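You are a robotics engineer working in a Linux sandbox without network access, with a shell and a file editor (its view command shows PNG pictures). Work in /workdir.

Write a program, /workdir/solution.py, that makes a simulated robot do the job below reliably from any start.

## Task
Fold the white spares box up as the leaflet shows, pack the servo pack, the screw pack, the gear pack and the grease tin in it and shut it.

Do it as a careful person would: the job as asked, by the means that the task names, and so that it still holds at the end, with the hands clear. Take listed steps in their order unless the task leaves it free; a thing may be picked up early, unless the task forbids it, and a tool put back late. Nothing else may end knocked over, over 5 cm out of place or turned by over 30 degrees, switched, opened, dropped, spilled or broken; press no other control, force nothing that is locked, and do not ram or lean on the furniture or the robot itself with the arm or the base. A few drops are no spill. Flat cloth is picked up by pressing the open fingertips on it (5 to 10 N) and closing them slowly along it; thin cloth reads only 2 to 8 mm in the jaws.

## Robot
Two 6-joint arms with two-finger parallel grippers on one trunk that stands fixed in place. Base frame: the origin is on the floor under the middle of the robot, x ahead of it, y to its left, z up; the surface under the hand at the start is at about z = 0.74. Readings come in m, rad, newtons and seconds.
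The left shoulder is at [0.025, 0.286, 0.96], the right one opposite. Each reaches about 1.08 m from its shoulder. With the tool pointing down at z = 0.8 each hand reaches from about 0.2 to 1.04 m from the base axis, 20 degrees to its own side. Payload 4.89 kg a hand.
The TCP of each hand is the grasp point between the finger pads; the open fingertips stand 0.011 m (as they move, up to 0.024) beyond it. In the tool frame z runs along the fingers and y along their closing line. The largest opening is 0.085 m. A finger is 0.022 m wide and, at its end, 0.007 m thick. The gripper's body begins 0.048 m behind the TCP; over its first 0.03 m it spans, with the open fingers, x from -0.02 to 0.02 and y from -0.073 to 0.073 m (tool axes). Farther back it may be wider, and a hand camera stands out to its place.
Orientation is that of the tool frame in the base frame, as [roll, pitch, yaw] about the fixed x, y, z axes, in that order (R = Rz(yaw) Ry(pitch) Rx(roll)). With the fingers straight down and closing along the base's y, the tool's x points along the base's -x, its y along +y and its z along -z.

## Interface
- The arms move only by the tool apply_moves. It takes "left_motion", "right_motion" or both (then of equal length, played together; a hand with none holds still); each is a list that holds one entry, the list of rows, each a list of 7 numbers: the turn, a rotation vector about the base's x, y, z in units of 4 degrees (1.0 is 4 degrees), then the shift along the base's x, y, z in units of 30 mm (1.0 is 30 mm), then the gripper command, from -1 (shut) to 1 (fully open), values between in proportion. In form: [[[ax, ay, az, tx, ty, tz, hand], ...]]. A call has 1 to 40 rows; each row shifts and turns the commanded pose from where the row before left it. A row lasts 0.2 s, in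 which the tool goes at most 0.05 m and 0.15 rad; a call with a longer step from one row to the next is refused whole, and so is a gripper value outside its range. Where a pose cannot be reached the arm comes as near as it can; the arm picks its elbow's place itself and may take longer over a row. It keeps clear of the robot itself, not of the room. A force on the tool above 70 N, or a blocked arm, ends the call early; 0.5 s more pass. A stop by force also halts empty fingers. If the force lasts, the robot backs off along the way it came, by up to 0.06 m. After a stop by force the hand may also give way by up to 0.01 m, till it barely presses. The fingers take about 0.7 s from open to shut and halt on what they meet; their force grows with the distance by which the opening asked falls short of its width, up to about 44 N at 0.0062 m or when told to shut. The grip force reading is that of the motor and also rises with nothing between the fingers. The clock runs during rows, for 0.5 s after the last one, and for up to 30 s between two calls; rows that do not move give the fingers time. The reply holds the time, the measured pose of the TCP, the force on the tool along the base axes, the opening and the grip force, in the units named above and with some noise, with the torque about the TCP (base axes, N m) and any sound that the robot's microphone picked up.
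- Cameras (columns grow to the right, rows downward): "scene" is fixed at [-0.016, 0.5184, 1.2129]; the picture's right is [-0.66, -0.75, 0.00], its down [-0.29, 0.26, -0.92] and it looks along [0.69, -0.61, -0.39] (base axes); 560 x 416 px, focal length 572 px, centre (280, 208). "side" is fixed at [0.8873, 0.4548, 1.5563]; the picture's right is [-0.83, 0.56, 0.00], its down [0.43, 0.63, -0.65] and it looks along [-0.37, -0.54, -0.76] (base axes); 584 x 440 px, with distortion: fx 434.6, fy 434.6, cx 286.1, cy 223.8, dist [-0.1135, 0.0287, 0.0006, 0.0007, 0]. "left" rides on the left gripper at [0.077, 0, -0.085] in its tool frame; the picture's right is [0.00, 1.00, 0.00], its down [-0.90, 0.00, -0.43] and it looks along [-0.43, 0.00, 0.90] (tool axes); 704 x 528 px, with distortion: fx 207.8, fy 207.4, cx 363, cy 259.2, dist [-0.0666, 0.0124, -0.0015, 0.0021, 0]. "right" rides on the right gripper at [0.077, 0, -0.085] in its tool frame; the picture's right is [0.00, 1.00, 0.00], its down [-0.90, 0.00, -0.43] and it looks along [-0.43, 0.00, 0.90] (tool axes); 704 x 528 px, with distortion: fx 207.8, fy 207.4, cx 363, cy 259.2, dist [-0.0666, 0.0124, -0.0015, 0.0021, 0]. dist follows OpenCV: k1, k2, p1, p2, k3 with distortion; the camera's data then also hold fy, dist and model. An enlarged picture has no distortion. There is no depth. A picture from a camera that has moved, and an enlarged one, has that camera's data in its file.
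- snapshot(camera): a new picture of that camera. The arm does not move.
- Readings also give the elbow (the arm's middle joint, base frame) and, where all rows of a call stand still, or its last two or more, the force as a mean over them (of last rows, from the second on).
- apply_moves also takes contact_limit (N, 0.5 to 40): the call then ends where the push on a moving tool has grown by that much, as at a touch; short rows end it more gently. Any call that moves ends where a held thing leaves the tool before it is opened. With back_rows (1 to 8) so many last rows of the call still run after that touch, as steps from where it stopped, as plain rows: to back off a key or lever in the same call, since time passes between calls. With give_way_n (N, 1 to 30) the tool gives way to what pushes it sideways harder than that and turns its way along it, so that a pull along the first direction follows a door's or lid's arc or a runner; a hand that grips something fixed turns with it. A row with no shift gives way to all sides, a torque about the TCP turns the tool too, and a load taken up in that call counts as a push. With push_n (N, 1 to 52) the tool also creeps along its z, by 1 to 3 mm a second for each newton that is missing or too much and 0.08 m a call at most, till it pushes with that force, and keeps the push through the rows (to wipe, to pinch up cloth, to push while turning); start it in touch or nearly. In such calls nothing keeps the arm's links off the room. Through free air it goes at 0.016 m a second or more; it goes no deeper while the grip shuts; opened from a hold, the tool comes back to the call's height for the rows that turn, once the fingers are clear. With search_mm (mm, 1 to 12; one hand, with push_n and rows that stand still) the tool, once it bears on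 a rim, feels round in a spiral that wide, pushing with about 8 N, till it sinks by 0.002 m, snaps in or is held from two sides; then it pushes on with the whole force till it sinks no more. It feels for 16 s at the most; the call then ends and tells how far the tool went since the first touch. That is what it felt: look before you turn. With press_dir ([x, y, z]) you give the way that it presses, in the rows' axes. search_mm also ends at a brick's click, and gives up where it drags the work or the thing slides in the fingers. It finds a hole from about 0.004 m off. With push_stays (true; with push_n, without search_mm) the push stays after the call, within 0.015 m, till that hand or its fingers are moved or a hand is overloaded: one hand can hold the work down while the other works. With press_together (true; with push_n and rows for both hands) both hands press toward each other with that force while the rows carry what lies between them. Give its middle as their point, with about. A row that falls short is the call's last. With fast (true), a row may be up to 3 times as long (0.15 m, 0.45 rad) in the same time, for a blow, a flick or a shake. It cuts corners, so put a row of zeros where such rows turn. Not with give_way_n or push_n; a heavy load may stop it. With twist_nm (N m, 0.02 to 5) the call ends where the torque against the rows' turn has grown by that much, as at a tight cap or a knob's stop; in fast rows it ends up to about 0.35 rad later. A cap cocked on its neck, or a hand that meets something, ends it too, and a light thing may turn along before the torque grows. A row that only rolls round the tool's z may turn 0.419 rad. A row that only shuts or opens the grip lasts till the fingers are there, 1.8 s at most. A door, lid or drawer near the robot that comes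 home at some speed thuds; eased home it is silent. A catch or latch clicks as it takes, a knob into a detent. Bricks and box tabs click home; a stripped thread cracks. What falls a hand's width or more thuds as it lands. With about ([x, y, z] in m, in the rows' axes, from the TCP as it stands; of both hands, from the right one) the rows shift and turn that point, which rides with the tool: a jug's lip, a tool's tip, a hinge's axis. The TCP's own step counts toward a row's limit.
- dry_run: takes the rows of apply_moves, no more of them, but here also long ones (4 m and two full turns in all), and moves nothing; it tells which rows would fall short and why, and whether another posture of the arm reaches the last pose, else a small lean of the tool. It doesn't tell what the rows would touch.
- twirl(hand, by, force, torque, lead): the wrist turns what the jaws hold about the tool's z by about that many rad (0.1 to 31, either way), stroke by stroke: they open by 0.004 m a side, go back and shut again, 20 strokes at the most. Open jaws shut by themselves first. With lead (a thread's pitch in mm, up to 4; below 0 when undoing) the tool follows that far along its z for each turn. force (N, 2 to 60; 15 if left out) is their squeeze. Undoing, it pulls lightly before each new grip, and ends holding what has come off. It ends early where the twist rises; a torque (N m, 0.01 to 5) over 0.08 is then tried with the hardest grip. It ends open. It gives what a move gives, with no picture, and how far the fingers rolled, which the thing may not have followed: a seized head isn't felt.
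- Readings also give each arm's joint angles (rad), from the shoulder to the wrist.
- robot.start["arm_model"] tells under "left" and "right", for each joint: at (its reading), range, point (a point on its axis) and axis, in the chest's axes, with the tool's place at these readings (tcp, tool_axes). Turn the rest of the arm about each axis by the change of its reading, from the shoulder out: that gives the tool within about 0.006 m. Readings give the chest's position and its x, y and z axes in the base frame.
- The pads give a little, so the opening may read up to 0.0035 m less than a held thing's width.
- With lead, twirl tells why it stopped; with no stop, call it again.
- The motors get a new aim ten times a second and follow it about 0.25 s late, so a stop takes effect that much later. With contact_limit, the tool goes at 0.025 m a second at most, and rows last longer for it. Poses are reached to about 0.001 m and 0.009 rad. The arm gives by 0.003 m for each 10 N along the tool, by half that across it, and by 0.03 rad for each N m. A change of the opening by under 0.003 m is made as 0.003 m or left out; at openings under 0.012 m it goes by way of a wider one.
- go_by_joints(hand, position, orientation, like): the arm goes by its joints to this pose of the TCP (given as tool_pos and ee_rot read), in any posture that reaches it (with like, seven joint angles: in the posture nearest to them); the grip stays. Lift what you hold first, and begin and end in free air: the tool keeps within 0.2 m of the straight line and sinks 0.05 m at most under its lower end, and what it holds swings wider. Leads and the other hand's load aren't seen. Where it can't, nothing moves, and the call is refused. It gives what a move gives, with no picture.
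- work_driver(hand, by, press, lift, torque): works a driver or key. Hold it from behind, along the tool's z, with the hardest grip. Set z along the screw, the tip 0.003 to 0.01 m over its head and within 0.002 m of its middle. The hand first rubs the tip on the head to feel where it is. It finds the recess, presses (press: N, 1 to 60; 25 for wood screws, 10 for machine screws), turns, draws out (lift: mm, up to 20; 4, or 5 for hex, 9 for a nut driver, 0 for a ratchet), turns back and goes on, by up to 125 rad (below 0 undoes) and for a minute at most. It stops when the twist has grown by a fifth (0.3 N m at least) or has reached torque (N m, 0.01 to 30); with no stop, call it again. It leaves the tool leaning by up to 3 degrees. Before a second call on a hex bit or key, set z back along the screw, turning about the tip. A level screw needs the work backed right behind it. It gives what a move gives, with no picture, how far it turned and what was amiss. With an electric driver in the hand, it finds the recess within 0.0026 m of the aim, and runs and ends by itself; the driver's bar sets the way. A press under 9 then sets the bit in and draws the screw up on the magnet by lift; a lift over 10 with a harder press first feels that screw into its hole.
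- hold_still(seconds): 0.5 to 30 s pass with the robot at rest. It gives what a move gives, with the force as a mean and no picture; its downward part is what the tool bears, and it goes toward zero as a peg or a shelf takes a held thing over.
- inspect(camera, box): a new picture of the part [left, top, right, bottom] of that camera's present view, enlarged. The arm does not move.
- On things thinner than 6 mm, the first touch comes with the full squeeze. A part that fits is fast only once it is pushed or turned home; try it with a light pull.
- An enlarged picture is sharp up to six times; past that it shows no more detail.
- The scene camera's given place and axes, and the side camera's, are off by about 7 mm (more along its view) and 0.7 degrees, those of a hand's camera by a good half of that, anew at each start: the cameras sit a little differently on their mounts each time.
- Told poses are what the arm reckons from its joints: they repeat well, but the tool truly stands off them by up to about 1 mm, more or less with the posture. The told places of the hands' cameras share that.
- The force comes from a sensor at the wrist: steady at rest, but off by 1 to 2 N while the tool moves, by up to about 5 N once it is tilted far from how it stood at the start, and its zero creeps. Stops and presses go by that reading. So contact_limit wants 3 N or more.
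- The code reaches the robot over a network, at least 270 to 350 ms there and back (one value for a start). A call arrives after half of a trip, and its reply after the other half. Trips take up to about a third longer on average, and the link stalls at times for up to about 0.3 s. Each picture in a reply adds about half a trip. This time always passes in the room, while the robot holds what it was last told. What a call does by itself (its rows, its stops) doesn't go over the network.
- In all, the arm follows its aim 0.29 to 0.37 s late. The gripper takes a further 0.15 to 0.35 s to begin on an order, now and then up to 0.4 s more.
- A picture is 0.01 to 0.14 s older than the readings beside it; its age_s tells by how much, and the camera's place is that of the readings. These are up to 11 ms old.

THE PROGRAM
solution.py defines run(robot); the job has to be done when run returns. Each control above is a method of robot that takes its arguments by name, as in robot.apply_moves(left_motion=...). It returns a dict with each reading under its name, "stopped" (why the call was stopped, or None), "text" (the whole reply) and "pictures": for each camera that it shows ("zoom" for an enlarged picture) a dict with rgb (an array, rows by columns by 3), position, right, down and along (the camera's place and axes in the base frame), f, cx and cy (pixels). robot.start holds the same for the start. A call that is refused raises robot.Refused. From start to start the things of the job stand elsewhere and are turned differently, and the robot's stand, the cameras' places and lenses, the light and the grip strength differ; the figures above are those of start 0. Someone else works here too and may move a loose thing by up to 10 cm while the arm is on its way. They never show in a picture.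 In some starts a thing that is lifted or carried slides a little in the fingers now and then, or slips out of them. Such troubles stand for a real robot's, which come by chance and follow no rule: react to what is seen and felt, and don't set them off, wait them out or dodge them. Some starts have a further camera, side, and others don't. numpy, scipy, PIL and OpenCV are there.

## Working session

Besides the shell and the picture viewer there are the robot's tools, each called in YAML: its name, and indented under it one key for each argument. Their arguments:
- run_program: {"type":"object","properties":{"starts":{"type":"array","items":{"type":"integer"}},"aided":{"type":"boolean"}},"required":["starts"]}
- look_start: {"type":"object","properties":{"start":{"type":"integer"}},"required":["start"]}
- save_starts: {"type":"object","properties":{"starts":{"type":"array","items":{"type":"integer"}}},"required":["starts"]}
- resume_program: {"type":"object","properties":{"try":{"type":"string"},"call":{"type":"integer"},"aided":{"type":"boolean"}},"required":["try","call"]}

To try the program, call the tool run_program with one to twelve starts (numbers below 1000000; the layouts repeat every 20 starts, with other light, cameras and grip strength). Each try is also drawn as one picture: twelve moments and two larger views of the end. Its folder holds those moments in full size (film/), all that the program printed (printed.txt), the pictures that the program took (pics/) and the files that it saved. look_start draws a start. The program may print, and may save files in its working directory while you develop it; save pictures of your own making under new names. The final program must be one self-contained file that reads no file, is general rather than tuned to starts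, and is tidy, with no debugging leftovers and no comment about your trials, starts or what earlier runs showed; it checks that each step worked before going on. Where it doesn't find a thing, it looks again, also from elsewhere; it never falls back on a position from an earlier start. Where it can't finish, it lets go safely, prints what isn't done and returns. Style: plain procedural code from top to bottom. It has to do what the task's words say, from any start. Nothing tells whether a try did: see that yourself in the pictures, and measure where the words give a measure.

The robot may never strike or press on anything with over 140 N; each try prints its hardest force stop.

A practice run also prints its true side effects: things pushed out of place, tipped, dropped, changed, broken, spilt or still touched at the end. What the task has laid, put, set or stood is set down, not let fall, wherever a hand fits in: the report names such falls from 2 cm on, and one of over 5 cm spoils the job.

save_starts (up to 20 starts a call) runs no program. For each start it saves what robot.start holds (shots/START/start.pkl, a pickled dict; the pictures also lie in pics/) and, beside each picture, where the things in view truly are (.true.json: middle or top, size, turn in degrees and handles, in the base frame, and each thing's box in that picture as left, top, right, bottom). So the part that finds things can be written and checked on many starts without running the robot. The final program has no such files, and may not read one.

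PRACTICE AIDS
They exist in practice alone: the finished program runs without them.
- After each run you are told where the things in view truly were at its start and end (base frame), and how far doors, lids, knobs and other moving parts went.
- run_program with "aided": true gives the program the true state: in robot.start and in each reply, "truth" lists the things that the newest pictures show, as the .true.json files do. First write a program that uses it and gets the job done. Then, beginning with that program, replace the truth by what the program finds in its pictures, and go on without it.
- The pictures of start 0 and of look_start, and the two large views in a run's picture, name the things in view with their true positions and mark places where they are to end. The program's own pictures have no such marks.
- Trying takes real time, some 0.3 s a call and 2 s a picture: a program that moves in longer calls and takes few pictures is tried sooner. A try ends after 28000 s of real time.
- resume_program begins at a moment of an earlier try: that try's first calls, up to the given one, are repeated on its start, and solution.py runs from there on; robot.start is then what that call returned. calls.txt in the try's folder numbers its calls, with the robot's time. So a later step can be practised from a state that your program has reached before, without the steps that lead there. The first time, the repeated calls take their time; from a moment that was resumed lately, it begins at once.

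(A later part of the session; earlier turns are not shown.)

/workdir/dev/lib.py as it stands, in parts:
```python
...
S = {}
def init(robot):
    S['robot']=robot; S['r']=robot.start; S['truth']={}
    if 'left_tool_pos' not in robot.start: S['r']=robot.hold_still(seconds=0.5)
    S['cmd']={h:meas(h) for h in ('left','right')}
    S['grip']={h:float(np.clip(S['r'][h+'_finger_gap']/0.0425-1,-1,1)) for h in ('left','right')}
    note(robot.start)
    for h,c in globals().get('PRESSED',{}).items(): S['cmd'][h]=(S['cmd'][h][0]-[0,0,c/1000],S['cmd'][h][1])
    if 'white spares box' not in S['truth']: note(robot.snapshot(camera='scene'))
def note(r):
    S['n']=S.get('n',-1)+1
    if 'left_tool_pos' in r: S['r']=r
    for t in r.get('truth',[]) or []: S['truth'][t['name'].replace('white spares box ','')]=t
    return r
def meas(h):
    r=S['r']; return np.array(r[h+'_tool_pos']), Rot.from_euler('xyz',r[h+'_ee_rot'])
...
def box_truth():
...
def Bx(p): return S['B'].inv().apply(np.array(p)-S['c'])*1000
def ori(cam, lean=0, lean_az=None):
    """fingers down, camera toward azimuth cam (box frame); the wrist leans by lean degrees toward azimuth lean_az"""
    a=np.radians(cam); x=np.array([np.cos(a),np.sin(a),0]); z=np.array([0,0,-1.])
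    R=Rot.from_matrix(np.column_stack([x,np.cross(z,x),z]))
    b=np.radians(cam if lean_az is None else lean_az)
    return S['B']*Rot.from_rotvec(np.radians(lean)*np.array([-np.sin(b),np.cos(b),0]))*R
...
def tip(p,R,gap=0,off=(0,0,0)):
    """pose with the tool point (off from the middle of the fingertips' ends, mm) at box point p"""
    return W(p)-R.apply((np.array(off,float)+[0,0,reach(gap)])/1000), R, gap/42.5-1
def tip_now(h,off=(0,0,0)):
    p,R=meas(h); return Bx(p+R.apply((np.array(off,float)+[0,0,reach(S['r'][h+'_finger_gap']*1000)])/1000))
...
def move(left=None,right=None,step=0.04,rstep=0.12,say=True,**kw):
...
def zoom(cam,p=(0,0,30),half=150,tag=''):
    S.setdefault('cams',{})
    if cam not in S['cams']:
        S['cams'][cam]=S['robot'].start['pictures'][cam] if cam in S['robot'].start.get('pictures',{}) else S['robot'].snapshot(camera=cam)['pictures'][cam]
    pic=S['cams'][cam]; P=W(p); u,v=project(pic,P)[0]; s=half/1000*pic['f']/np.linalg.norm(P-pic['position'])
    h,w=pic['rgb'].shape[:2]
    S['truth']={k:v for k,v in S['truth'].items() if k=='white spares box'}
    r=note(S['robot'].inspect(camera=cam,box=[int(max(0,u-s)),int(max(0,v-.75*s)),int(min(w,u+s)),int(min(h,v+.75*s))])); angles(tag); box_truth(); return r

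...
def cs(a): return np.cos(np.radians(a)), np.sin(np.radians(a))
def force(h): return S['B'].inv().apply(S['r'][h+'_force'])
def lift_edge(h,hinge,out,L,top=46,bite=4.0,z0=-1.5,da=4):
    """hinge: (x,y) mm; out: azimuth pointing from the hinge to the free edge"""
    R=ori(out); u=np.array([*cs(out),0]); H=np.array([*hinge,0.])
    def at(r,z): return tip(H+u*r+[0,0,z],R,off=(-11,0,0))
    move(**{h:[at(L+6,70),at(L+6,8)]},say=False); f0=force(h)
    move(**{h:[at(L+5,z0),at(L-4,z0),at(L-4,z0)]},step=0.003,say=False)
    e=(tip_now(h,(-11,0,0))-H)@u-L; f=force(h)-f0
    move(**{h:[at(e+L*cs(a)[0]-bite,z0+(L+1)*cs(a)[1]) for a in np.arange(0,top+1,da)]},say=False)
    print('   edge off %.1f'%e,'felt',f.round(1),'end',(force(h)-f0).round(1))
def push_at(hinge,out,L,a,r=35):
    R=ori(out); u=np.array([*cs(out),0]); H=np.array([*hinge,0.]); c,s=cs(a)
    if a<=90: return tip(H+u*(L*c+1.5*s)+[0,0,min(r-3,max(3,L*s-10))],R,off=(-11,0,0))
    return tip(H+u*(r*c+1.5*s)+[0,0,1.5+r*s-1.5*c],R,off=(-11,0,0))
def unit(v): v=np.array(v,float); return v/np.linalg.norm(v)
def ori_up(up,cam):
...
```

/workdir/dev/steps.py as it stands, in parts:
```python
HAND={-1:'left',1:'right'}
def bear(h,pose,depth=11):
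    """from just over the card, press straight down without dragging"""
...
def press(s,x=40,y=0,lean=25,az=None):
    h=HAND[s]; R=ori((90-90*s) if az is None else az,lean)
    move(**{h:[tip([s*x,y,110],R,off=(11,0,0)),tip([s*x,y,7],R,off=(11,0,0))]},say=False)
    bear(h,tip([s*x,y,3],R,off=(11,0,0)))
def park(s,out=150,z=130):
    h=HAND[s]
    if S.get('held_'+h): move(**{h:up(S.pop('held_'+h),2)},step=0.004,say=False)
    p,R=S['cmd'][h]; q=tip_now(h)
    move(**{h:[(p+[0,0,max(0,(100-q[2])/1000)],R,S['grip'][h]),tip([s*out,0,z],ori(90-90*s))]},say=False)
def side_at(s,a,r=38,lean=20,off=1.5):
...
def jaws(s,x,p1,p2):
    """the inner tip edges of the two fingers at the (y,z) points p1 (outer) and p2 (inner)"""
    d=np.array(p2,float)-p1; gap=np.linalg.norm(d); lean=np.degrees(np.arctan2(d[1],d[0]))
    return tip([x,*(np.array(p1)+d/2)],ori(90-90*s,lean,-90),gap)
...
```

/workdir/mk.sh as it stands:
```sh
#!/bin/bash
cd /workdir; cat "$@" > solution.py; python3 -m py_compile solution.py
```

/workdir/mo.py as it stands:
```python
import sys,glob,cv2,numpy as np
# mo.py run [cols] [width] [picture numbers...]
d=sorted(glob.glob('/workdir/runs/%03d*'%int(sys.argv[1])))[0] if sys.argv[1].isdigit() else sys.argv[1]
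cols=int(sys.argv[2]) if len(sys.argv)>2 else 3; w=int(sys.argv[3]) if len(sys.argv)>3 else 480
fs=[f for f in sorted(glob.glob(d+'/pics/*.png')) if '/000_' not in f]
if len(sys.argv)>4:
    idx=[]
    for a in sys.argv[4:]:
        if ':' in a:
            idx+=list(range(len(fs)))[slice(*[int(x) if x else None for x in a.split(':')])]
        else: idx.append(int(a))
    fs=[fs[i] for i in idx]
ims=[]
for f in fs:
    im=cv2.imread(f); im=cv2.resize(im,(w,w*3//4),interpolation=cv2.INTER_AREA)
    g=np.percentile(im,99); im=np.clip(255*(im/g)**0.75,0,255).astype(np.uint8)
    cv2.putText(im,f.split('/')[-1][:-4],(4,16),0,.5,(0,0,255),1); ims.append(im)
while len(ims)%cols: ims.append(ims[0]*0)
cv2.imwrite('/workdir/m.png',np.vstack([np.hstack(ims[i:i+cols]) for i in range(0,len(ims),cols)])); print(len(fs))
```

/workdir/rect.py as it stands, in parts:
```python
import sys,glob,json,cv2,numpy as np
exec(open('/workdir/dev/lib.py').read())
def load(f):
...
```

```bash
cd /workdir; head -12 runs/021_start4/printed.txt; python3 mo.py 21 3 560 -9:
```

```text
  t=191.7 l tip [-92.2  -0.1  37.6] err [-0.3 -0.   0. ] rot 0.2 F [-3.3  0.5 -0.2] gap 0.0 
  t=191.7 r tip [92.6 -0.3 37.7] err [ 0.6 -0.2  0.1] rot 0.2 F [ 2.5  0.5 -1.1] gap 0.0 
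#4 squared box [0.596, 0.049] -87.0 0 bw=0 fw=0 lbe=85 lfe=84 llw=0 ls=92 rbe=81 rfe=85 rs=92 wt=-0
#7 free box [0.596, 0.049] -87.0 0 bw=0 fw=0 lbe=85 lfe=84 llw=0 ls=86 rbe=81 rfe=85 rs=86 wt=-0
   bear [-0.9 -3.5 19.3] radial 1.0 slid [-0.8 -0.2 -2.6]
   then [ 1.2 -1.3 18.5]
   edge off -0.1 felt [  0.7 -10.7   2.5] end [ 1.8 -6.9  8.2]
  t=222.1 r tip [  1.3 -98.4  33.6] err [ 1.2 -1.   0.5] rot 0.4 F [-0.7 -2.5  0.1] gap 40.8 
  t=229.9 r tip [   1.6 -116.4   33. ] err [ 1.5 -0.4  0.2] rot 0.4 F [ 0.8 -0.6 -0.6] gap 5.2 
#18 pinched box [0.597, 0.051] -86.0 0 bw=0 fw=7 iw=14 lbe=85 lfe=84 ls=87 rbe=81 rfe=85 rs=86 wt=64
  t=236.2 r tip [  1.4 -63.1  81. ] err [ 1.3 -1.4 -0.1] rot 0.6 F [ 0.4 -4.1 -1.8] gap 3.2 
#20 90 box [0.597, 0.051] -86.0 0 bw=0 fw=87 iw=-7 lbe=85 lfe=89 ls=87 rbe=81 rfe=89 rs=85 wt=11
9
```

View /workdir/m.png

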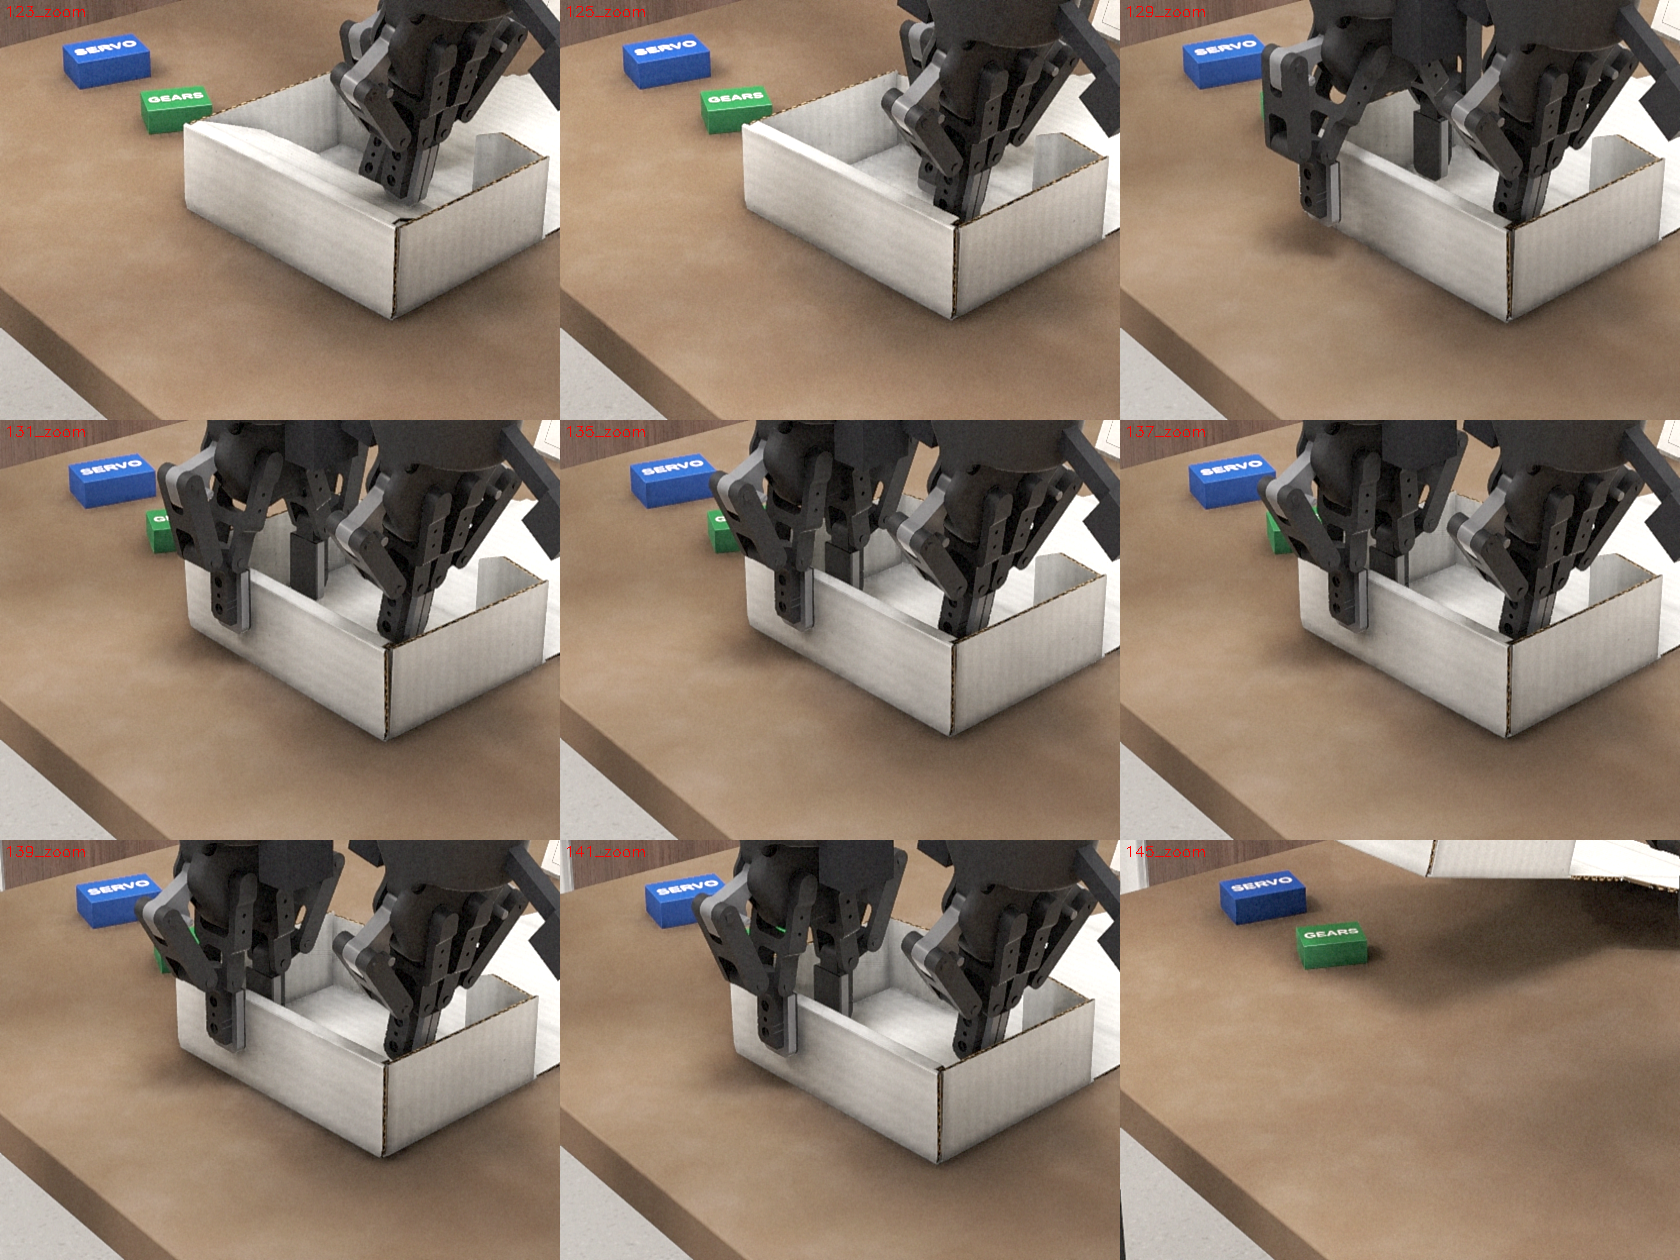

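```bash
cd /workdir; sed -i 's/angles(tag); box_truth(); return r/angles(tag); return r/' dev/lib.py; sed -n 100,108p runs/021_start4/calls.txt; cat > dev/e1.py <<'EOF'
def run(robot):
    init(robot); box_truth()
    s=-1; h='left'; x=35
    def at(g,lean,z=9): 
        return jaws(s,s*x,(-63.3,z),(-63.3+g*cs(lean)[0],z+g*cs(lean)[1]))
    move(left=[tip([s*x,-63.5+27,22],ori(180),54),tip([s*x,-63.5+27,9],ori(180),54)]); zoom('side',(0,-40,20),70,tag='low')
    move(left=[at(g,0) for g in range(51,26,-3) for _ in (0,1)]); zoom('side',(0,-40,20),70,tag='27')
    park(1); 
    R=ori(180); c=lambda g: at(g,0)[:2]+(-1,)
    move(left=[c(25)]*4); zoom('side',(0,-40,20),70,tag='squeezed')
    for lean in (4,8,12):
        g=S['r']['left_finger_gap']*1000
        move(left=[at(g,lean)[:2]+(-1,)]*4,rstep=0.02); zoom('side',(0,-40,20),70,tag='lean %d'%lean)
    g=S['r']['left_finger_gap']*1000
    move(left=[at(g,0)[:2]+(-1,)]*4,rstep=0.03); zoom('side',(0,-40,20),70,tag='upright')
    move(left=[tip([s*x,-58.5,12],R,g) for g in (16,22,28,28)]); zoom('side',(0,-40,20),70,tag='open')
EOF
./mk.sh dev/lib.py dev/steps.py dev/e1.py
```

```text
100 261.5 s apply_moves
101 263.9 s apply_moves
102 266.5 s apply_moves
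103 266.8 s inspect
104 269.0 s apply_moves
105 269.3 s inspect
106 272.1 s apply_moves
107 274.1 s apply_moves
108 274.5 s inspect
```

resume_program:
  try: "runs/021_start4"
  call: 105
  aided: true

```text
start 4: the program ran to its end; ended at 297 s after 19 calls; force stops 0; side effects: none; picture: runs/022_start4/film.png
truly, at the start (base frame, m): white spares box middle [0.596, 0.05, 0.741], turned -87.0 degrees; servo pack middle [0.601, 0.328, 0.75], turned -13.0 degrees; white spares box inside top [0.598, 0.05, 0.743], turned -87.0 degrees; screw pack middle [0.611, -0.168, 0.748], turned -135.0 degrees; gear pack middle [0.594, 0.233, 0.748], turned -25.0 degrees; grease tin middle [0.792, -0.189, 0.748], turned -159.0 degrees; white spares box left front ear middle [0.504, 0.153, 0.741], turned to -0.0 degrees (shut 90.0, open 0.0); white spares box right front ear middle [0.514, -0.06, 0.741], turned to -0.0 degrees (shut 90.0, open 0.0); white spares box left side middle [0.592, 0.157, 0.741], turned to -0.0 degrees (shut 90.0, open 0.0); white spares box right side middle [0.601, -0.057, 0.741], turned to -0.0 degrees (shut 90.0, open 0.0); white spares box left back ear middle [0.678, 0.161, 0.741], turned to 0.0 degrees (shut 90.0, open 0.0); white spares box right back ear middle [0.688, -0.053, 0.741], turned to 0.0 degrees (shut 90.0, open 0.0); white spares box front wall middle [0.509, 0.046, 0.741], turned to -0.0 degrees (shut 90.0, open 0.0); white spares box wall top middle [0.48, 0.045, 0.741], turned to -0.0 degrees (shut 90.0, open 0.0); white spares box inner wall middle [0.452, 0.044, 0.741], turned to -0.0 degrees (shut 90.0, open 0.0); white spares box back wall middle [0.684, 0.054, 0.741], turned to -0.0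 degrees (shut 90.0, open 0.0)
truly, at the end (base frame, m): white spares box middle [0.593, 0.05, 0.742], turned -89.0 degrees; servo pack middle [0.601, 0.328, 0.75], turned -13.0 degrees; white spares box inside top [0.594, 0.05, 0.743], turned -89.0 degrees; screw pack middle [0.611, -0.168, 0.748], turned -135.0 degrees; gear pack middle [0.594, 0.233, 0.748], turned -25.0 degrees; grease tin middle [0.792, -0.189, 0.748], turned -159.0 degrees; white spares box left front ear middle [0.533, 0.101, 0.768], turned to 89.6 degrees (shut 90.0, open 0.0); white spares box inner wall middle [0.538, 0.048, 0.77], turned to 108.9 degrees (shut 90.0, open 0.0); white spares box front wall middle [0.531, 0.048, 0.767], turned to 89.8 degrees (shut 90.0, open 0.0); white spares box wall top middle [0.534, 0.048, 0.794], turned to 69.6 degrees (shut 90.0, open 0.0); white spares box left side middle [0.591, 0.132, 0.767], turned to 88.9 degrees (shut 90.0, open 0.0); white spares box right front ear middle [0.536, -0.005, 0.768], turned to 89.6 degrees (shut 90.0, open 0.0); white spares box left back ear middle [0.653, 0.105, 0.768], turned to 84.0 degrees (shut 90.0, open 0.0); white spares box right side middle [0.595, -0.032, 0.767], turned to 88.9 degrees (shut 90.0, open 0.0); white spares box right back ear middle [0.657, -0.003, 0.768], turned to 80.2 degrees (shut 90.0, open 0.0); white spares box back wall middle [0.68, 0.052, 0.742], turned to -0.1 degrees (shut 90.0, open 0.0)
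truly, parts that move: white spares box left front ear turns from 90 (shut) to 0 (open) degrees: -0 at the start, -0 to 93.6 on the way, 89.6 at the end; white spares box right front ear turns from 90 (shut) to 0 (open) degrees: -0 at the start, -0 to 96.2 on the way, 89.6 at the end; white spares box left side turns from 90 (shut) to 0 (open) degrees: -0 at the start, -0 to 92 on the way, 88.9 at the end; white spares box right side turns from 90 (shut) to 0 (open) degrees: -0 at the start, -0 to 92 on the way, 88.9 at the end; white spares box left back ear turns from 90 (shut) to 0 (open) degrees: 0 at the start, 0 to 84.6 on the way, 84 at the end; white spares box right back ear turns from 90 (shut) to 0 (open) degrees: 0 at the start, 0 to 80.8 on the way, 80.2 at the end; white spares box front wall turns from 90 (shut) to 0 (open) degrees: -0 at the start, -0.1 to 90.4 on the way, 89.8 at the end; white spares box wall top turns from 90 (shut) to 0 (open) degrees: -0 at the start, -0 to 86.7 on the way, 69.6 at the end
  t=270.9 l tip [-34.7 -36.8   9.4] err [ 0.4 -0.3  0.4] rot 0.2 F [0.4 0.6 0.8] gap 54.0 
#2 low box [0.595, 0.049] -89.0 0 bw=0 fw=87 iw=46 lbe=84 lfe=89 ls=89 rbe=81 rfe=89 rlw=0 rs=89 wt=87
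  (held thing left, row 12)
  t=277.3 l tip [-34.7 -49.9   9. ] err [ 0.3 -0.1 -0.2] rot 0.1 F [-0.4  0.9  0.4] gap 28.8 
#5 27 box [0.593, 0.049] -89.0 1 bw=-0 fw=88 iw=73 lbe=84 lfe=90 ls=89 lid=0 rbe=80 rfe=90 rs=89 wt=86
  t=281.6 l tip [-35.3 -50.4   8.2] err [-0.3  0.4 -0.4] rot 0.1 F [0.  1.  0.9] gap 10.4 
#8 squeezed box [0.602, 0.05] -89.0 0 bw=-1 fw=90 iw=110 lbe=84 lfe=90 ls=89 rbe=80 rfe=90 rs=89 wt=70
  t=284.6 l tip [-35.  -58.    9.1] err [-0.   0.1 -0.3] rot 0.1 F [ 0.3  0.5 -0.1] gap 9.2 
#10 lean 4 box [0.594, 0.05] -89.0 4 bw=-1 fw=90 iw=110 lbe=84 lfe=90 ls=89 rbe=80 rfe=90 rs=89 wt=71
  t=287.5 l tip [-35.1 -58.9   9.2] err [-0.1 -0.2 -0.4] rot 0.0 F [0.8 0.3 0.5] gap 9.2 
#12 lean 8 box [0.593, 0.05] -89.0 8 bw=-1 fw=90 iw=109 lbe=84 lfe=90 ls=89 rbe=80 rfe=90 rs=89 wt=71
  t=290.4 l tip [-35.1 -58.4   9.8] err [-0.1  0.3 -0.2] rot 0.1 F [-0.2 -0.1 -0.4] gap 9.2 
#14 lean 12 box [0.593, 0.05] -89.0 12 bw=-1 fw=90 iw=109 lbe=84 lfe=90 ls=89 rbe=80 rfe=90 rs=89 wt=71
  t=293.9 l tip [-35.1 -59.1   8.1] err [-0.  -0.4 -0.9] rot 0.2 F [ 0.1  0.4 -1.1] gap 9.2 
#16 upright box [0.593, 0.049] -89.0 0 bw=-1 fw=90 iw=109 lbe=84 lfe=90 ls=89 rbe=80 rfe=90 rs=89 wt=71
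  t=296.6 l tip [-34.9 -59.1  11.8] err [ 0.2 -0.6 -0.2] rot 0.2 F [ 0.   0.7 -0.8] gap 28.4 
#18 open box [0.593, 0.05] -89.0 0 bw=-0 fw=90 iw=109 lbe=84 lfe=90 ls=89 rbe=80 rfe=90 rs=89 wt=70
```

```bash
cd /workdir; python3 mo.py 22 3 560 0 1 2 5 6 7
```

```text
6
```

View /workdir/m.png

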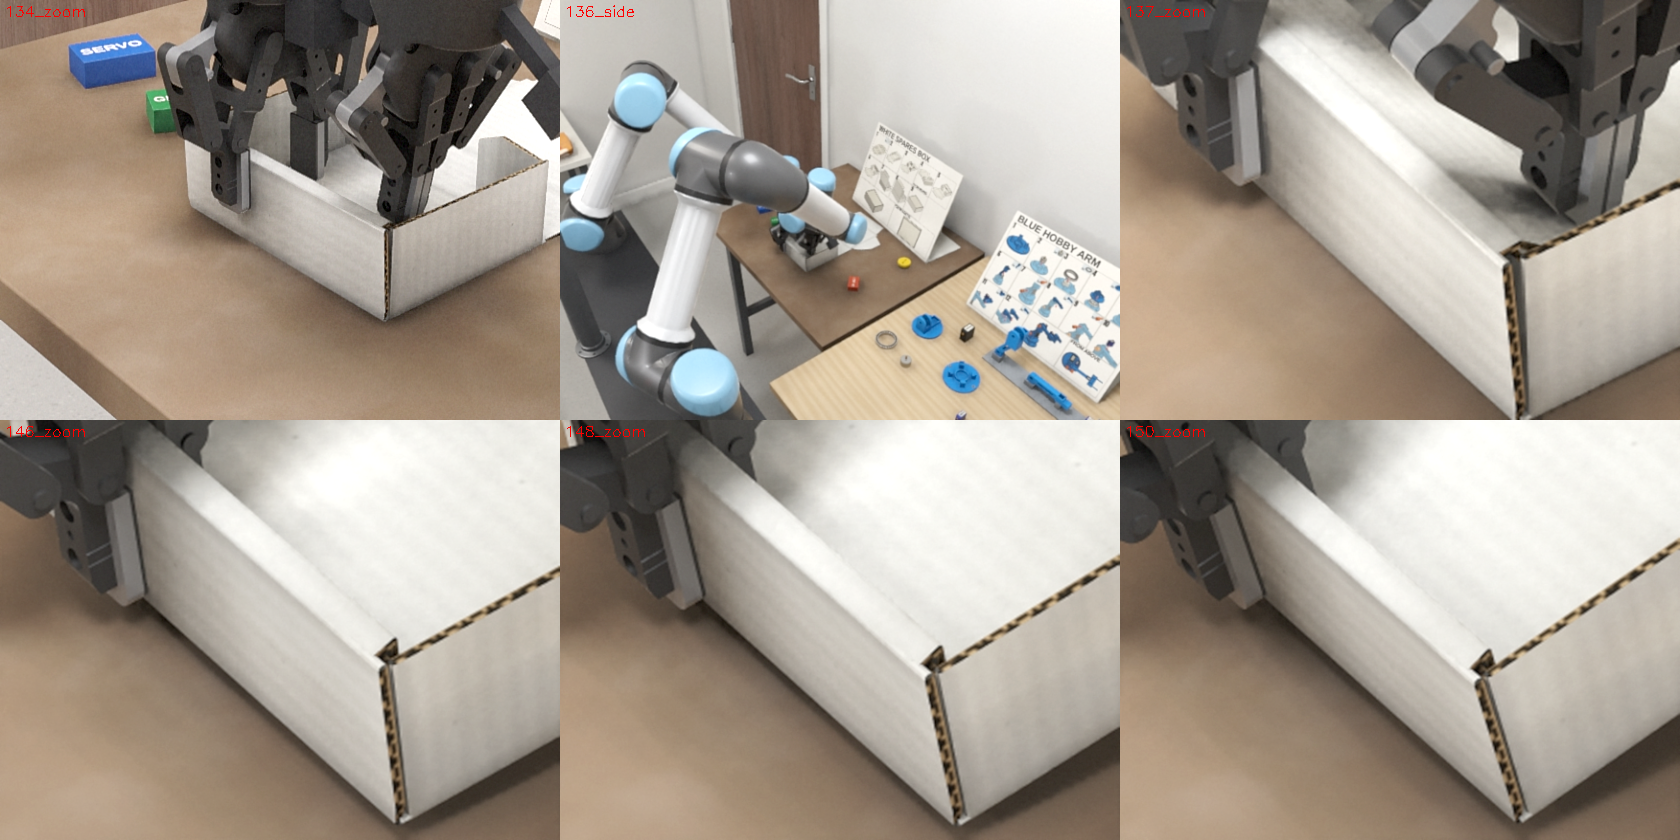

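```bash
cd /workdir; cat >> dev/steps.py <<'EOF'

def sync(*hs):
    for h in hs: S['cmd'][h]=meas(h)
def pivots():
    for k,t in S['truth'].items():
        if 'pivot' in t and 'lid' in k: print('   ',k,Bx(t['pivot']).round(1))
def seat(s,x=0):
    h=HAND[s]; R=ori(90-90*s)
    move(**{h:[tip([x,-58,100],R),tip([x,-58,62],R)]},say=False); sync(h)
    move(**{h:tip([x,-58,57],R)},say=False); bear(h,tip([x,-58,55],R),10); print(S['r']['text'][:300]); zoom('scene',(0,-60,30),tag='seating')
def crease_at(h,H,out,a,r,lean,off=1.5):
    c,sn=cs(a); u=np.array([*cs(out),0]); P=np.array([*H,1.5])+u*(r*c+off*sn)+[0,0,r*sn-off*c]
    return tip(P,ori(out,lean),off=(-11,0,0))
def wing(s,top=170):
    h=HAND[s]; out=90-90*s; H=(s*76.6,183); L=43.7
    lift_edge(h,H,out,L,top=52)
    at=lambda a: push_at(H,out,L,a,30)
    on=lambda a: crease_at(h,H,out,a,33,min(10,max(0,a-90)/2,178-a))
    move(**{h:[tip([s*137,183,40],ori(out)),tip([s*137,183,6],ori(out))]+[at(a) for a in range(15,90,6)]+[on(a) for a in range(96,top,6)]+[on(top)]*6},say=True)
    zoom('scene',(0,180,20),tag='wing held'); pivots()
    move(**{h:[on(a) for a in range(top,80,-15)]+[tip([s*105,183,40],ori(out)),tip([s*105,183,100],ori(out))]},say=False)
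def flap(s,top=100,x=30):
    h=HAND[s]; H=(s*x,226); L=42; R=ori(-90)
    lift_edge(h,H,90,L,top=52,flip=True)
    at=lambda a: push_at(H,90,L,a,30,flip=True)
    move(**{h:[tip([s*x,285,40],R),tip([s*x,285,6],R)]+[at(a) for a in range(15,top,6)]+[at(top)]*3},say=True)
    zoom('scene',(0,180,20),tag='flap held'); pivots()
    move(**{h:[at(80),tip([s*x,270,40],R),tip([s*x,270,100],R)]},say=False)
EOF
python3 - <<'EOF'
s=open('/workdir/dev/lib.py').read()
s=s.replace("z0=-1.5,da=4):","z0=-1.5,da=4,flip=False):").replace("""    R=ori(out); u=np.array([*cs(out),0]); H=np.array([*hinge,0.])
    def at(r,z): return tip(H+u*r+[0,0,z],R,off=(-11,0,0))
    move(**{h:[at(L+6,70),at(L+6,8)]},say=False); f0=force(h)""","""    R=ori(out-180*flip); u=np.array([*cs(out),0]); H=np.array([*hinge,0.]); off=(11 if flip else -11,0,0)
    def at(r,z): return tip(H+u*r+[0,0,z],R,off=off)
    move(**{h:[at(L+6,70),at(L+6,8),at(L+6,8)]},say=False); f0=force(h); S['cmd'][h]=meas(h)""").replace("e=(tip_now(h,(-11,0,0))-H)","e=(tip_now(h,off)-H)")
a=s.index('def push_at'); b=s.index('def unit')
s=s[:a]+'''def push_at(hinge,out,L,a,r=35,flip=False):
    R=ori(out-180*flip); u=np.array([*cs(out),0]); H=np.array([*hinge,0.]); c,s=cs(a); off=(11 if flip else -11,0,0)
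    if a<=90: return tip(H+u*(L*c+1.5*s)+[0,0,min(r-3,max(3,L*s-10))],R,off=off)
    return tip(H+u*(r*c+1.5*s)+[0,0,1.5+r*s-1.5*c],R,off=off)
'''+s[b:]
open('/workdir/dev/lib.py','w').write(s)
s=open('/workdir/dev/steps.py').read()
s=s.replace("def park(s,out=150,z=130):","def park(s,out=150,z=130,y=0):").replace("tip([s*out,0,z],ori(90-90*s))","tip([s*out,y,z],ori(90-90*s))")
open('/workdir/dev/steps.py','w').write(s)
EOF
cat > dev/e1.py <<'EOF'
def run(robot):
    init(robot); box_truth()
    park(-1); seat(1); park(1); zoom('scene',(0,-60,30),tag='seated')
    R=ori(180); at=lambda y,z,g: tip([0,-58.5+y,z],R,g)
    move(left=[at(0,100,30),at(0,100,30),at(0,25,30)]+[at(0,25,9)[:2]+(-1,)]*3+[at(-45,26,9)[:2]+(-1,),at(-45,25,9)[:2]+(-1,)]+[at(-45,25,30)]*3+[at(-45,100,30)])
    park(-1,y=170); zoom('scene',(0,100,30),200,tag='moved'); box_truth()
    press(-1,20,180); wing(1); park(1,y=170); park(-1,y=170); press(1,20,180); wing(-1,176); park(-1,y=170); park(1,y=170); press(-1,35,170); flap(1); park(1,y=170); park(-1,y=170)
    zoom('scene',(0,180,20),tag='creased'); zoom('side',(0,180,20),tag='creased'); pivots()
EOF
./mk.sh dev/lib.py dev/steps.py dev/e1.py; tail -2 runs/022_start4/calls.txt
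```

```text
123 296.6 s apply_moves
124 296.9 s inspect
```

resume_program:
  try: "runs/022_start4"
  call: 124
  aided: true

```text
start 4: the program ran to its end; ended at 418 s after 52 calls; force stops 0; side effects: none; picture: runs/023_start4/film.png
truly, at the start (base frame, m): white spares box middle [0.596, 0.05, 0.741], turned -87.0 degrees; servo pack middle [0.601, 0.328, 0.75], turned -13.0 degrees; white spares box inside top [0.598, 0.05, 0.743], turned -87.0 degrees; screw pack middle [0.611, -0.168, 0.748], turned -135.0 degrees; gear pack middle [0.594, 0.233, 0.748], turned -25.0 degrees; grease tin middle [0.792, -0.189, 0.748], turned -159.0 degrees; white spares box left front ear middle [0.504, 0.153, 0.741], turned to -0.0 degrees (shut 90.0, open 0.0); white spares box right front ear middle [0.514, -0.06, 0.741], turned to -0.0 degrees (shut 90.0, open 0.0); white spares box left side middle [0.592, 0.157, 0.741], turned to -0.0 degrees (shut 90.0, open 0.0); white spares box right side middle [0.601, -0.057, 0.741], turned to -0.0 degrees (shut 90.0, open 0.0); white spares box left back ear middle [0.678, 0.161, 0.741], turned to 0.0 degrees (shut 90.0, open 0.0); white spares box right back ear middle [0.688, -0.053, 0.741], turned to 0.0 degrees (shut 90.0, open 0.0); white spares box front wall middle [0.509, 0.046, 0.741], turned to -0.0 degrees (shut 90.0, open 0.0); white spares box wall top middle [0.48, 0.045, 0.741], turned to -0.0 degrees (shut 90.0, open 0.0); white spares box inner wall middle [0.452, 0.044, 0.741], turned to -0.0 degrees (shut 90.0, open 0.0); white spares box back wall middle [0.684, 0.054, 0.741], turned to -0.0 degrees (shut 90.0, open 0.0)
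truly, at the end (base frame, m): white spares box middle [0.546, 0.053, 0.742], turned -90.0 degrees; servo pack middle [0.601, 0.328, 0.75], turned -13.0 degrees; white spares box inside top [0.548, 0.053, 0.743], turned -90.0 degrees; screw pack middle [0.611, -0.168, 0.748], turned -135.0 degrees; gear pack middle [0.594, 0.233, 0.748], turned -25.0 degrees; grease tin middle [0.792, -0.189, 0.748], turned -159.0 degrees; white spares box left lid wing middle [0.718, 0.128, 0.76], turned to 96.5 degrees (shut 90.0, open 0.0); white spares box right lid wing middle [0.718, -0.023, 0.76], turned to 92.4 degrees (shut 90.0, open 0.0); white spares box left back ear middle [0.607, 0.108, 0.769], turned to 83.9 degrees (shut 90.0, open 0.0); white spares box right back ear middle [0.609, -0.002, 0.769], turned to 80.1 degrees (shut 90.0, open 0.0); white spares box lid middle [0.715, 0.053, 0.741], turned to 0.0 degrees (shut 90.0, open 0.0); white spares box lid flap middle [0.786, 0.054, 0.757], turned to 47.5 degrees (shut 90.0, open 0.0); white spares box left side middle [0.546, 0.136, 0.767], turned to 85.8 degrees (shut 90.0, open 0.0); white spares box right side middle [0.546, -0.031, 0.767], turned to 85.6 degrees (shut 90.0, open 0.0); white spares box back wall middle [0.633, 0.053, 0.742], turned to -0.1 degrees (shut 90.0, open 0.0); box leaflet middle [0.944, -0.021, 0.883], turned -95.0 degrees
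truly, parts that move: white spares box left front ear turns from 90 (shut) to 0 (open) degrees: -0 at the start, -0 to 89.6 on the way, 84 at the end; white spares box right front ear turns from 90 (shut) to 0 (open) degrees: -0 at the start, -0 to 89.6 on the way, 89.6 at the end; white spares box left side turns from 90 (shut) to 0 (open) degrees: -0 at the start, -0 to 89.1 on the way, 85.8 at the end; white spares box right side turns from 90 (shut) to 0 (open) degrees: -0 at the start, -0 to 89.1 on the way, 85.6 at the end; white spares box left back ear turns from 90 (shut) to 0 (open) degrees: 0 at the start, 0 to 84.5 on the way, 83.9 at the end; white spares box right back ear turns from 90 (shut) to 0 (open) degrees: 0 at the start, 0 to 80.6 on the way, 80.1 at the end; white spares box front wall turns from 90 (shut) to 0 (open) degrees: -0 at the start, -0 to 90 on the way, 89.8 at the end; white spares box wall top turns from 90 (shut) to 0 (open) degrees: -0 at the start, -0 to 86.7 on the way, 69.8 at the end
al -0.4 slid [ 0.5 -0.2  0.2]
   then [-0.6  0.1 20.7]
time_s: 305.9
left_tool_pos: [0.5896, 0.1996, 0.8946]
left_ee_rot: [3.138, 0.0, 1.595]
left_force: [0.9, -0.9, 0.3]
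left_torque: [0.13, 0.13, 0.01]
left_finger_gap: 0.0
left_finger_force: 15.9
left_joint angles: [0.159, 0.328, 0.0, 1.857, 2.189, 1.571, -1.388]
left_elbow: [0.194, 0.3911, 1.362]
righ
#6 seating box [0.593, 0.05] -89.0 0 bw=-0 fw=90 iw=108 lbe=84 lfe=90 ls=89 rbe=80 rfe=90 rs=89 wt=70
#9 seated box [0.593, 0.05] -89.0 0 bw=-0 fw=90 iw=108 lbe=84 lfe=90 ls=89 rbe=80 rfe=90 rs=89 wt=70
  t=317.9 l tip [   0.3 -103.4   99.7] err [ 0.3  0.  -0.3] rot 0.3 F [ 0.1  0.1 -0.3] gap 30.4 
#12 moved box [0.547, 0.049] -89.0 0 bw=-0 iw=108 llw=0 lid=0 flap=0 rbe=80 rfe=90 rlw=0 rs=89 wt=70
   bear [-1.7 -3.4 19.8] radial 0.1 slid [-0.2  0.3 -0.6]
   then [-0.2 -1.8 20. ]
   edge off -2.0 felt [ 8.1 -1.4  4.6] end [ 8.1 -2.4  5.6]
  t=343.4 r tip [ 54.9 183.4   8.6] err [-0.3  0.3  1.4] rot 0.1 F [-0.2  0.3  2.3] gap 0.0 
#20 wing held box [0.548, 0.05] -89.0 0 bw=-0 lbe=84 llw=0 ls=86 lid=0 flap=0 rbe=80 rlw=166 rs=86
    right lid wing [ 74.1 170.3   1. ]
    lid [ -1.9 112.7   1. ]
    lid flap [ -3.  225.7   1. ]
    left lid wing [-80. 169.   1.]
   bear [ 0.3  2.3 18.4] radial 1.5 slid [ 0.1 -0.1 -1.1]
   then [ 0.3  1.7 18.4]
   edge off 0.6 felt [-12.9   0.6   4.1] end [-6.8 -0.1  3.6]
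  t=375.2 l tip [-55.1 182.5   7. ] err [-0.3 -0.5  2.1] rot 0.2 F [-0.7  0.7  4.8] gap 0.0 
#32 wing held box [0.548, 0.048] -89.0 0 bw=-0 lbe=84 llw=172 ls=86 lid=0 flap=0 rbe=80 rlw=92 rs=86
    left lid wing [-77. 169.   1.]
    lid [  0.1 112.6   1. ]
    right lid wing [ 77.1 170.3   1. ]
    lid flap [  0.  225.6   1. ]
   bear [-1.  -2.9 19.9] radial 0.4 slid [-0.1 -0.  -0.8]
   then [ 0.7 -1.7 20.4]
   edge off -1.1 felt [-0.3  8.2 -0.8] end [1.6 6.5 1.5]
  t=406.1 r tip [ 30.3 234.6  31.7] err [0.3 1.1 0.4] rot 0.4 F [ 0.9  3.3 -0.9] gap 0.0 
#44 flap held box [0.545, 0.052] -90.0 0 bw=-0 lbe=84 llw=96 ls=86 lid=0 flap=92 rbe=80 rlw=92 rs=86
    left lid wing [-78. 168.   1.]
    lid [ -2.  110.7   1. ]
    lid flap [  0.  223.6   1. ]
    right lid wing [ 76.  166.3   1. ]
#49 creased box [0.546, 0.053] -90.0 0 bw=-0 lbe=84 llw=96 ls=86 lid=0 flap=48 rbe=80 rlw=92 rs=86
#50 creased box [0.546, 0.053] -90.0 0 bw=-0 lbe=84 llw=96 ls=86 lid=0 flap=48 rbe=80 rlw=92 rs=86
    left lid wing [-78. 169.   1.]
    right lid wing [ 76.  167.3   1. ]
    lid [ -2.  111.7   2. ]
    lid flap [ -1.  224.7   1. ]
```

```bash
cd /workdir; python3 mo.py 23 3 560 -9:; grep -rn -i -E "click|sound|heard" runs/02[123]_start4/*.txt | head
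```

```text
9
```

View /workdir/m.png

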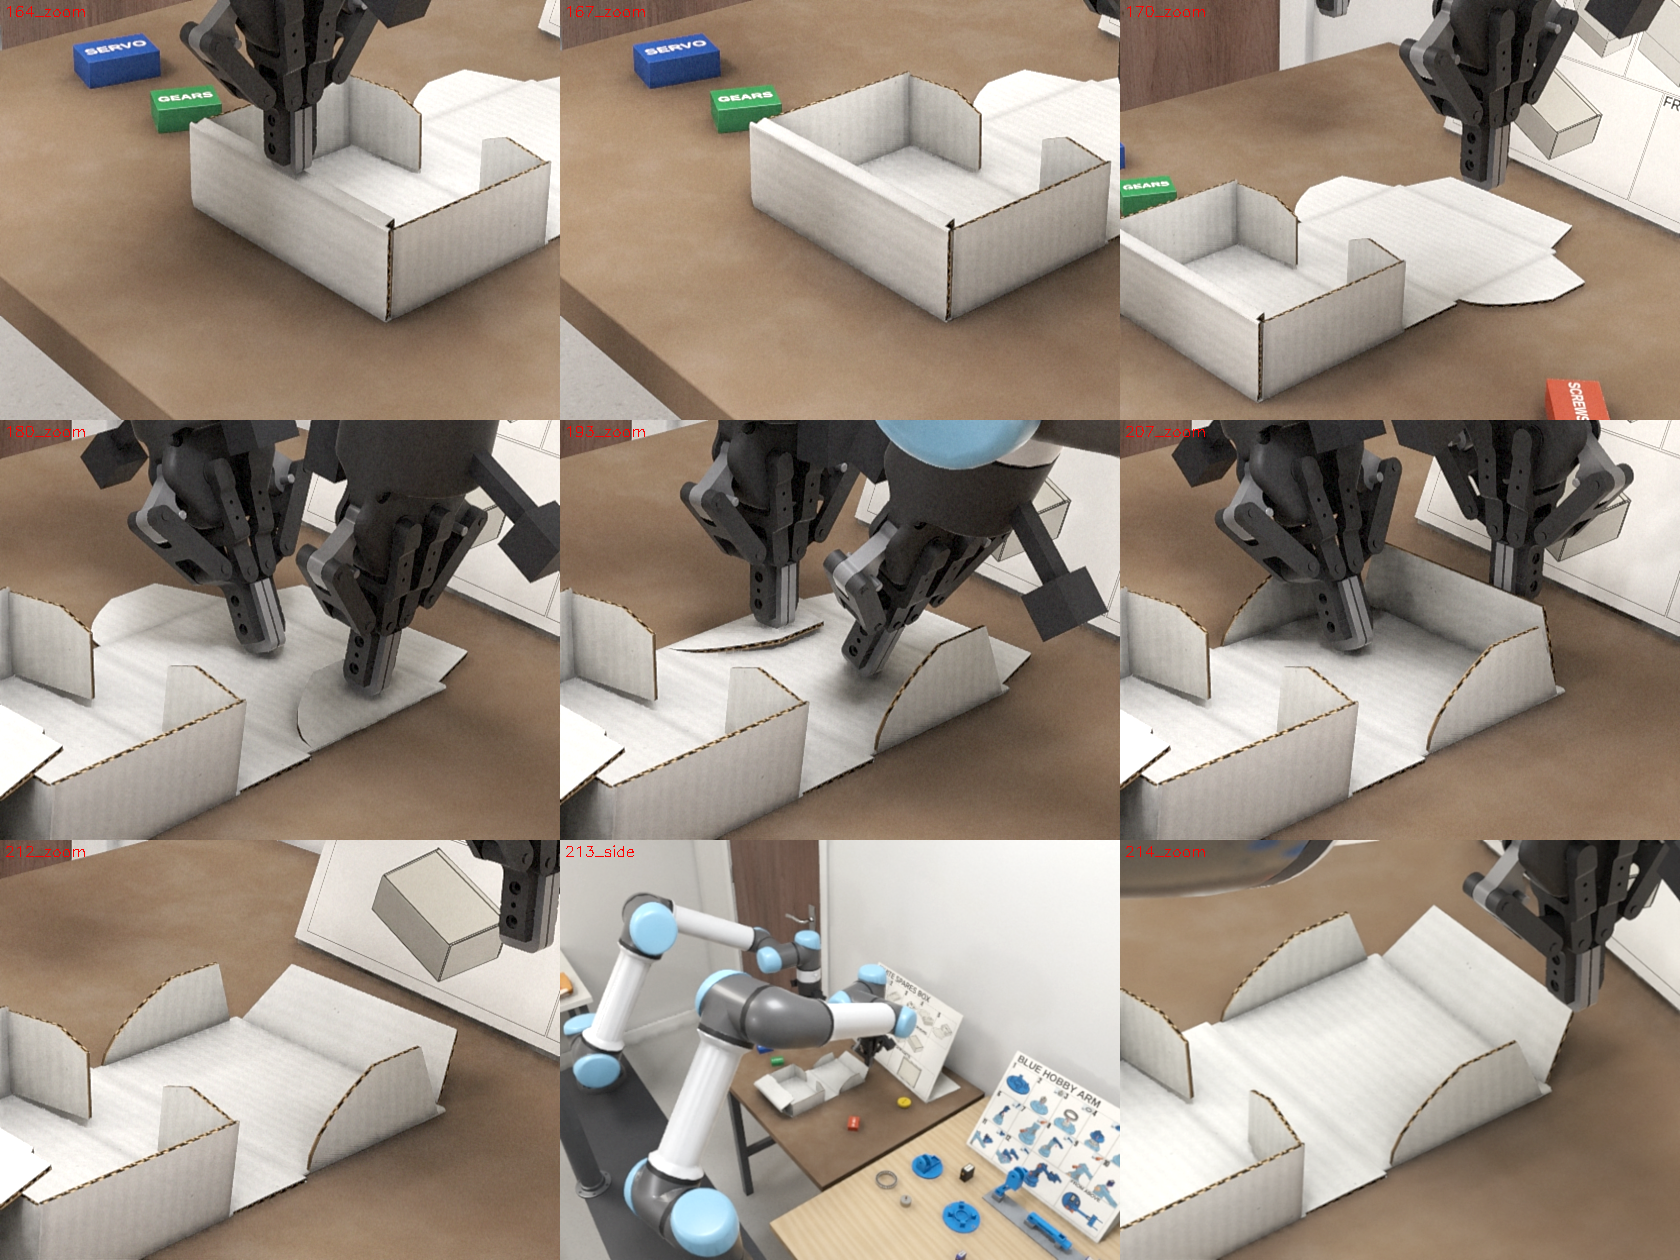

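```bash
cd /workdir; cat >> dev/lib.py <<'EOF'
def close_up(h,p,half,tag=''):
    S.setdefault('cams',{})[h]=note(S['robot'].snapshot(camera=h))['pictures'][h]
    return zoom(h,p,half,tag)
EOF
cat > dev/e1.py <<'EOF'
def run(robot):
    init(robot); box_truth()
    park(-1)
    move(right=[tip([-30,10,100],ori(0),85),tip([-30,10,15],ori(0),60)])
    close_up('right',(45,-55,3),35); close_up('right',(0,-55,15),100); close_up('right',(27,-55,3),15); close_up('right',(63,-55,3),15)
    T=S['truth']
    for k,t in T.items():
        if 'pivot' in t: print(k,Bx(t['pivot']).round(1),Bx(t['centre']).round(1),t['now'],[Bx(q).round(1) for q in t.get('handles',[])])
EOF
./mk.sh dev/lib.py dev/steps.py dev/e1.py
```

```text
(no output)
```

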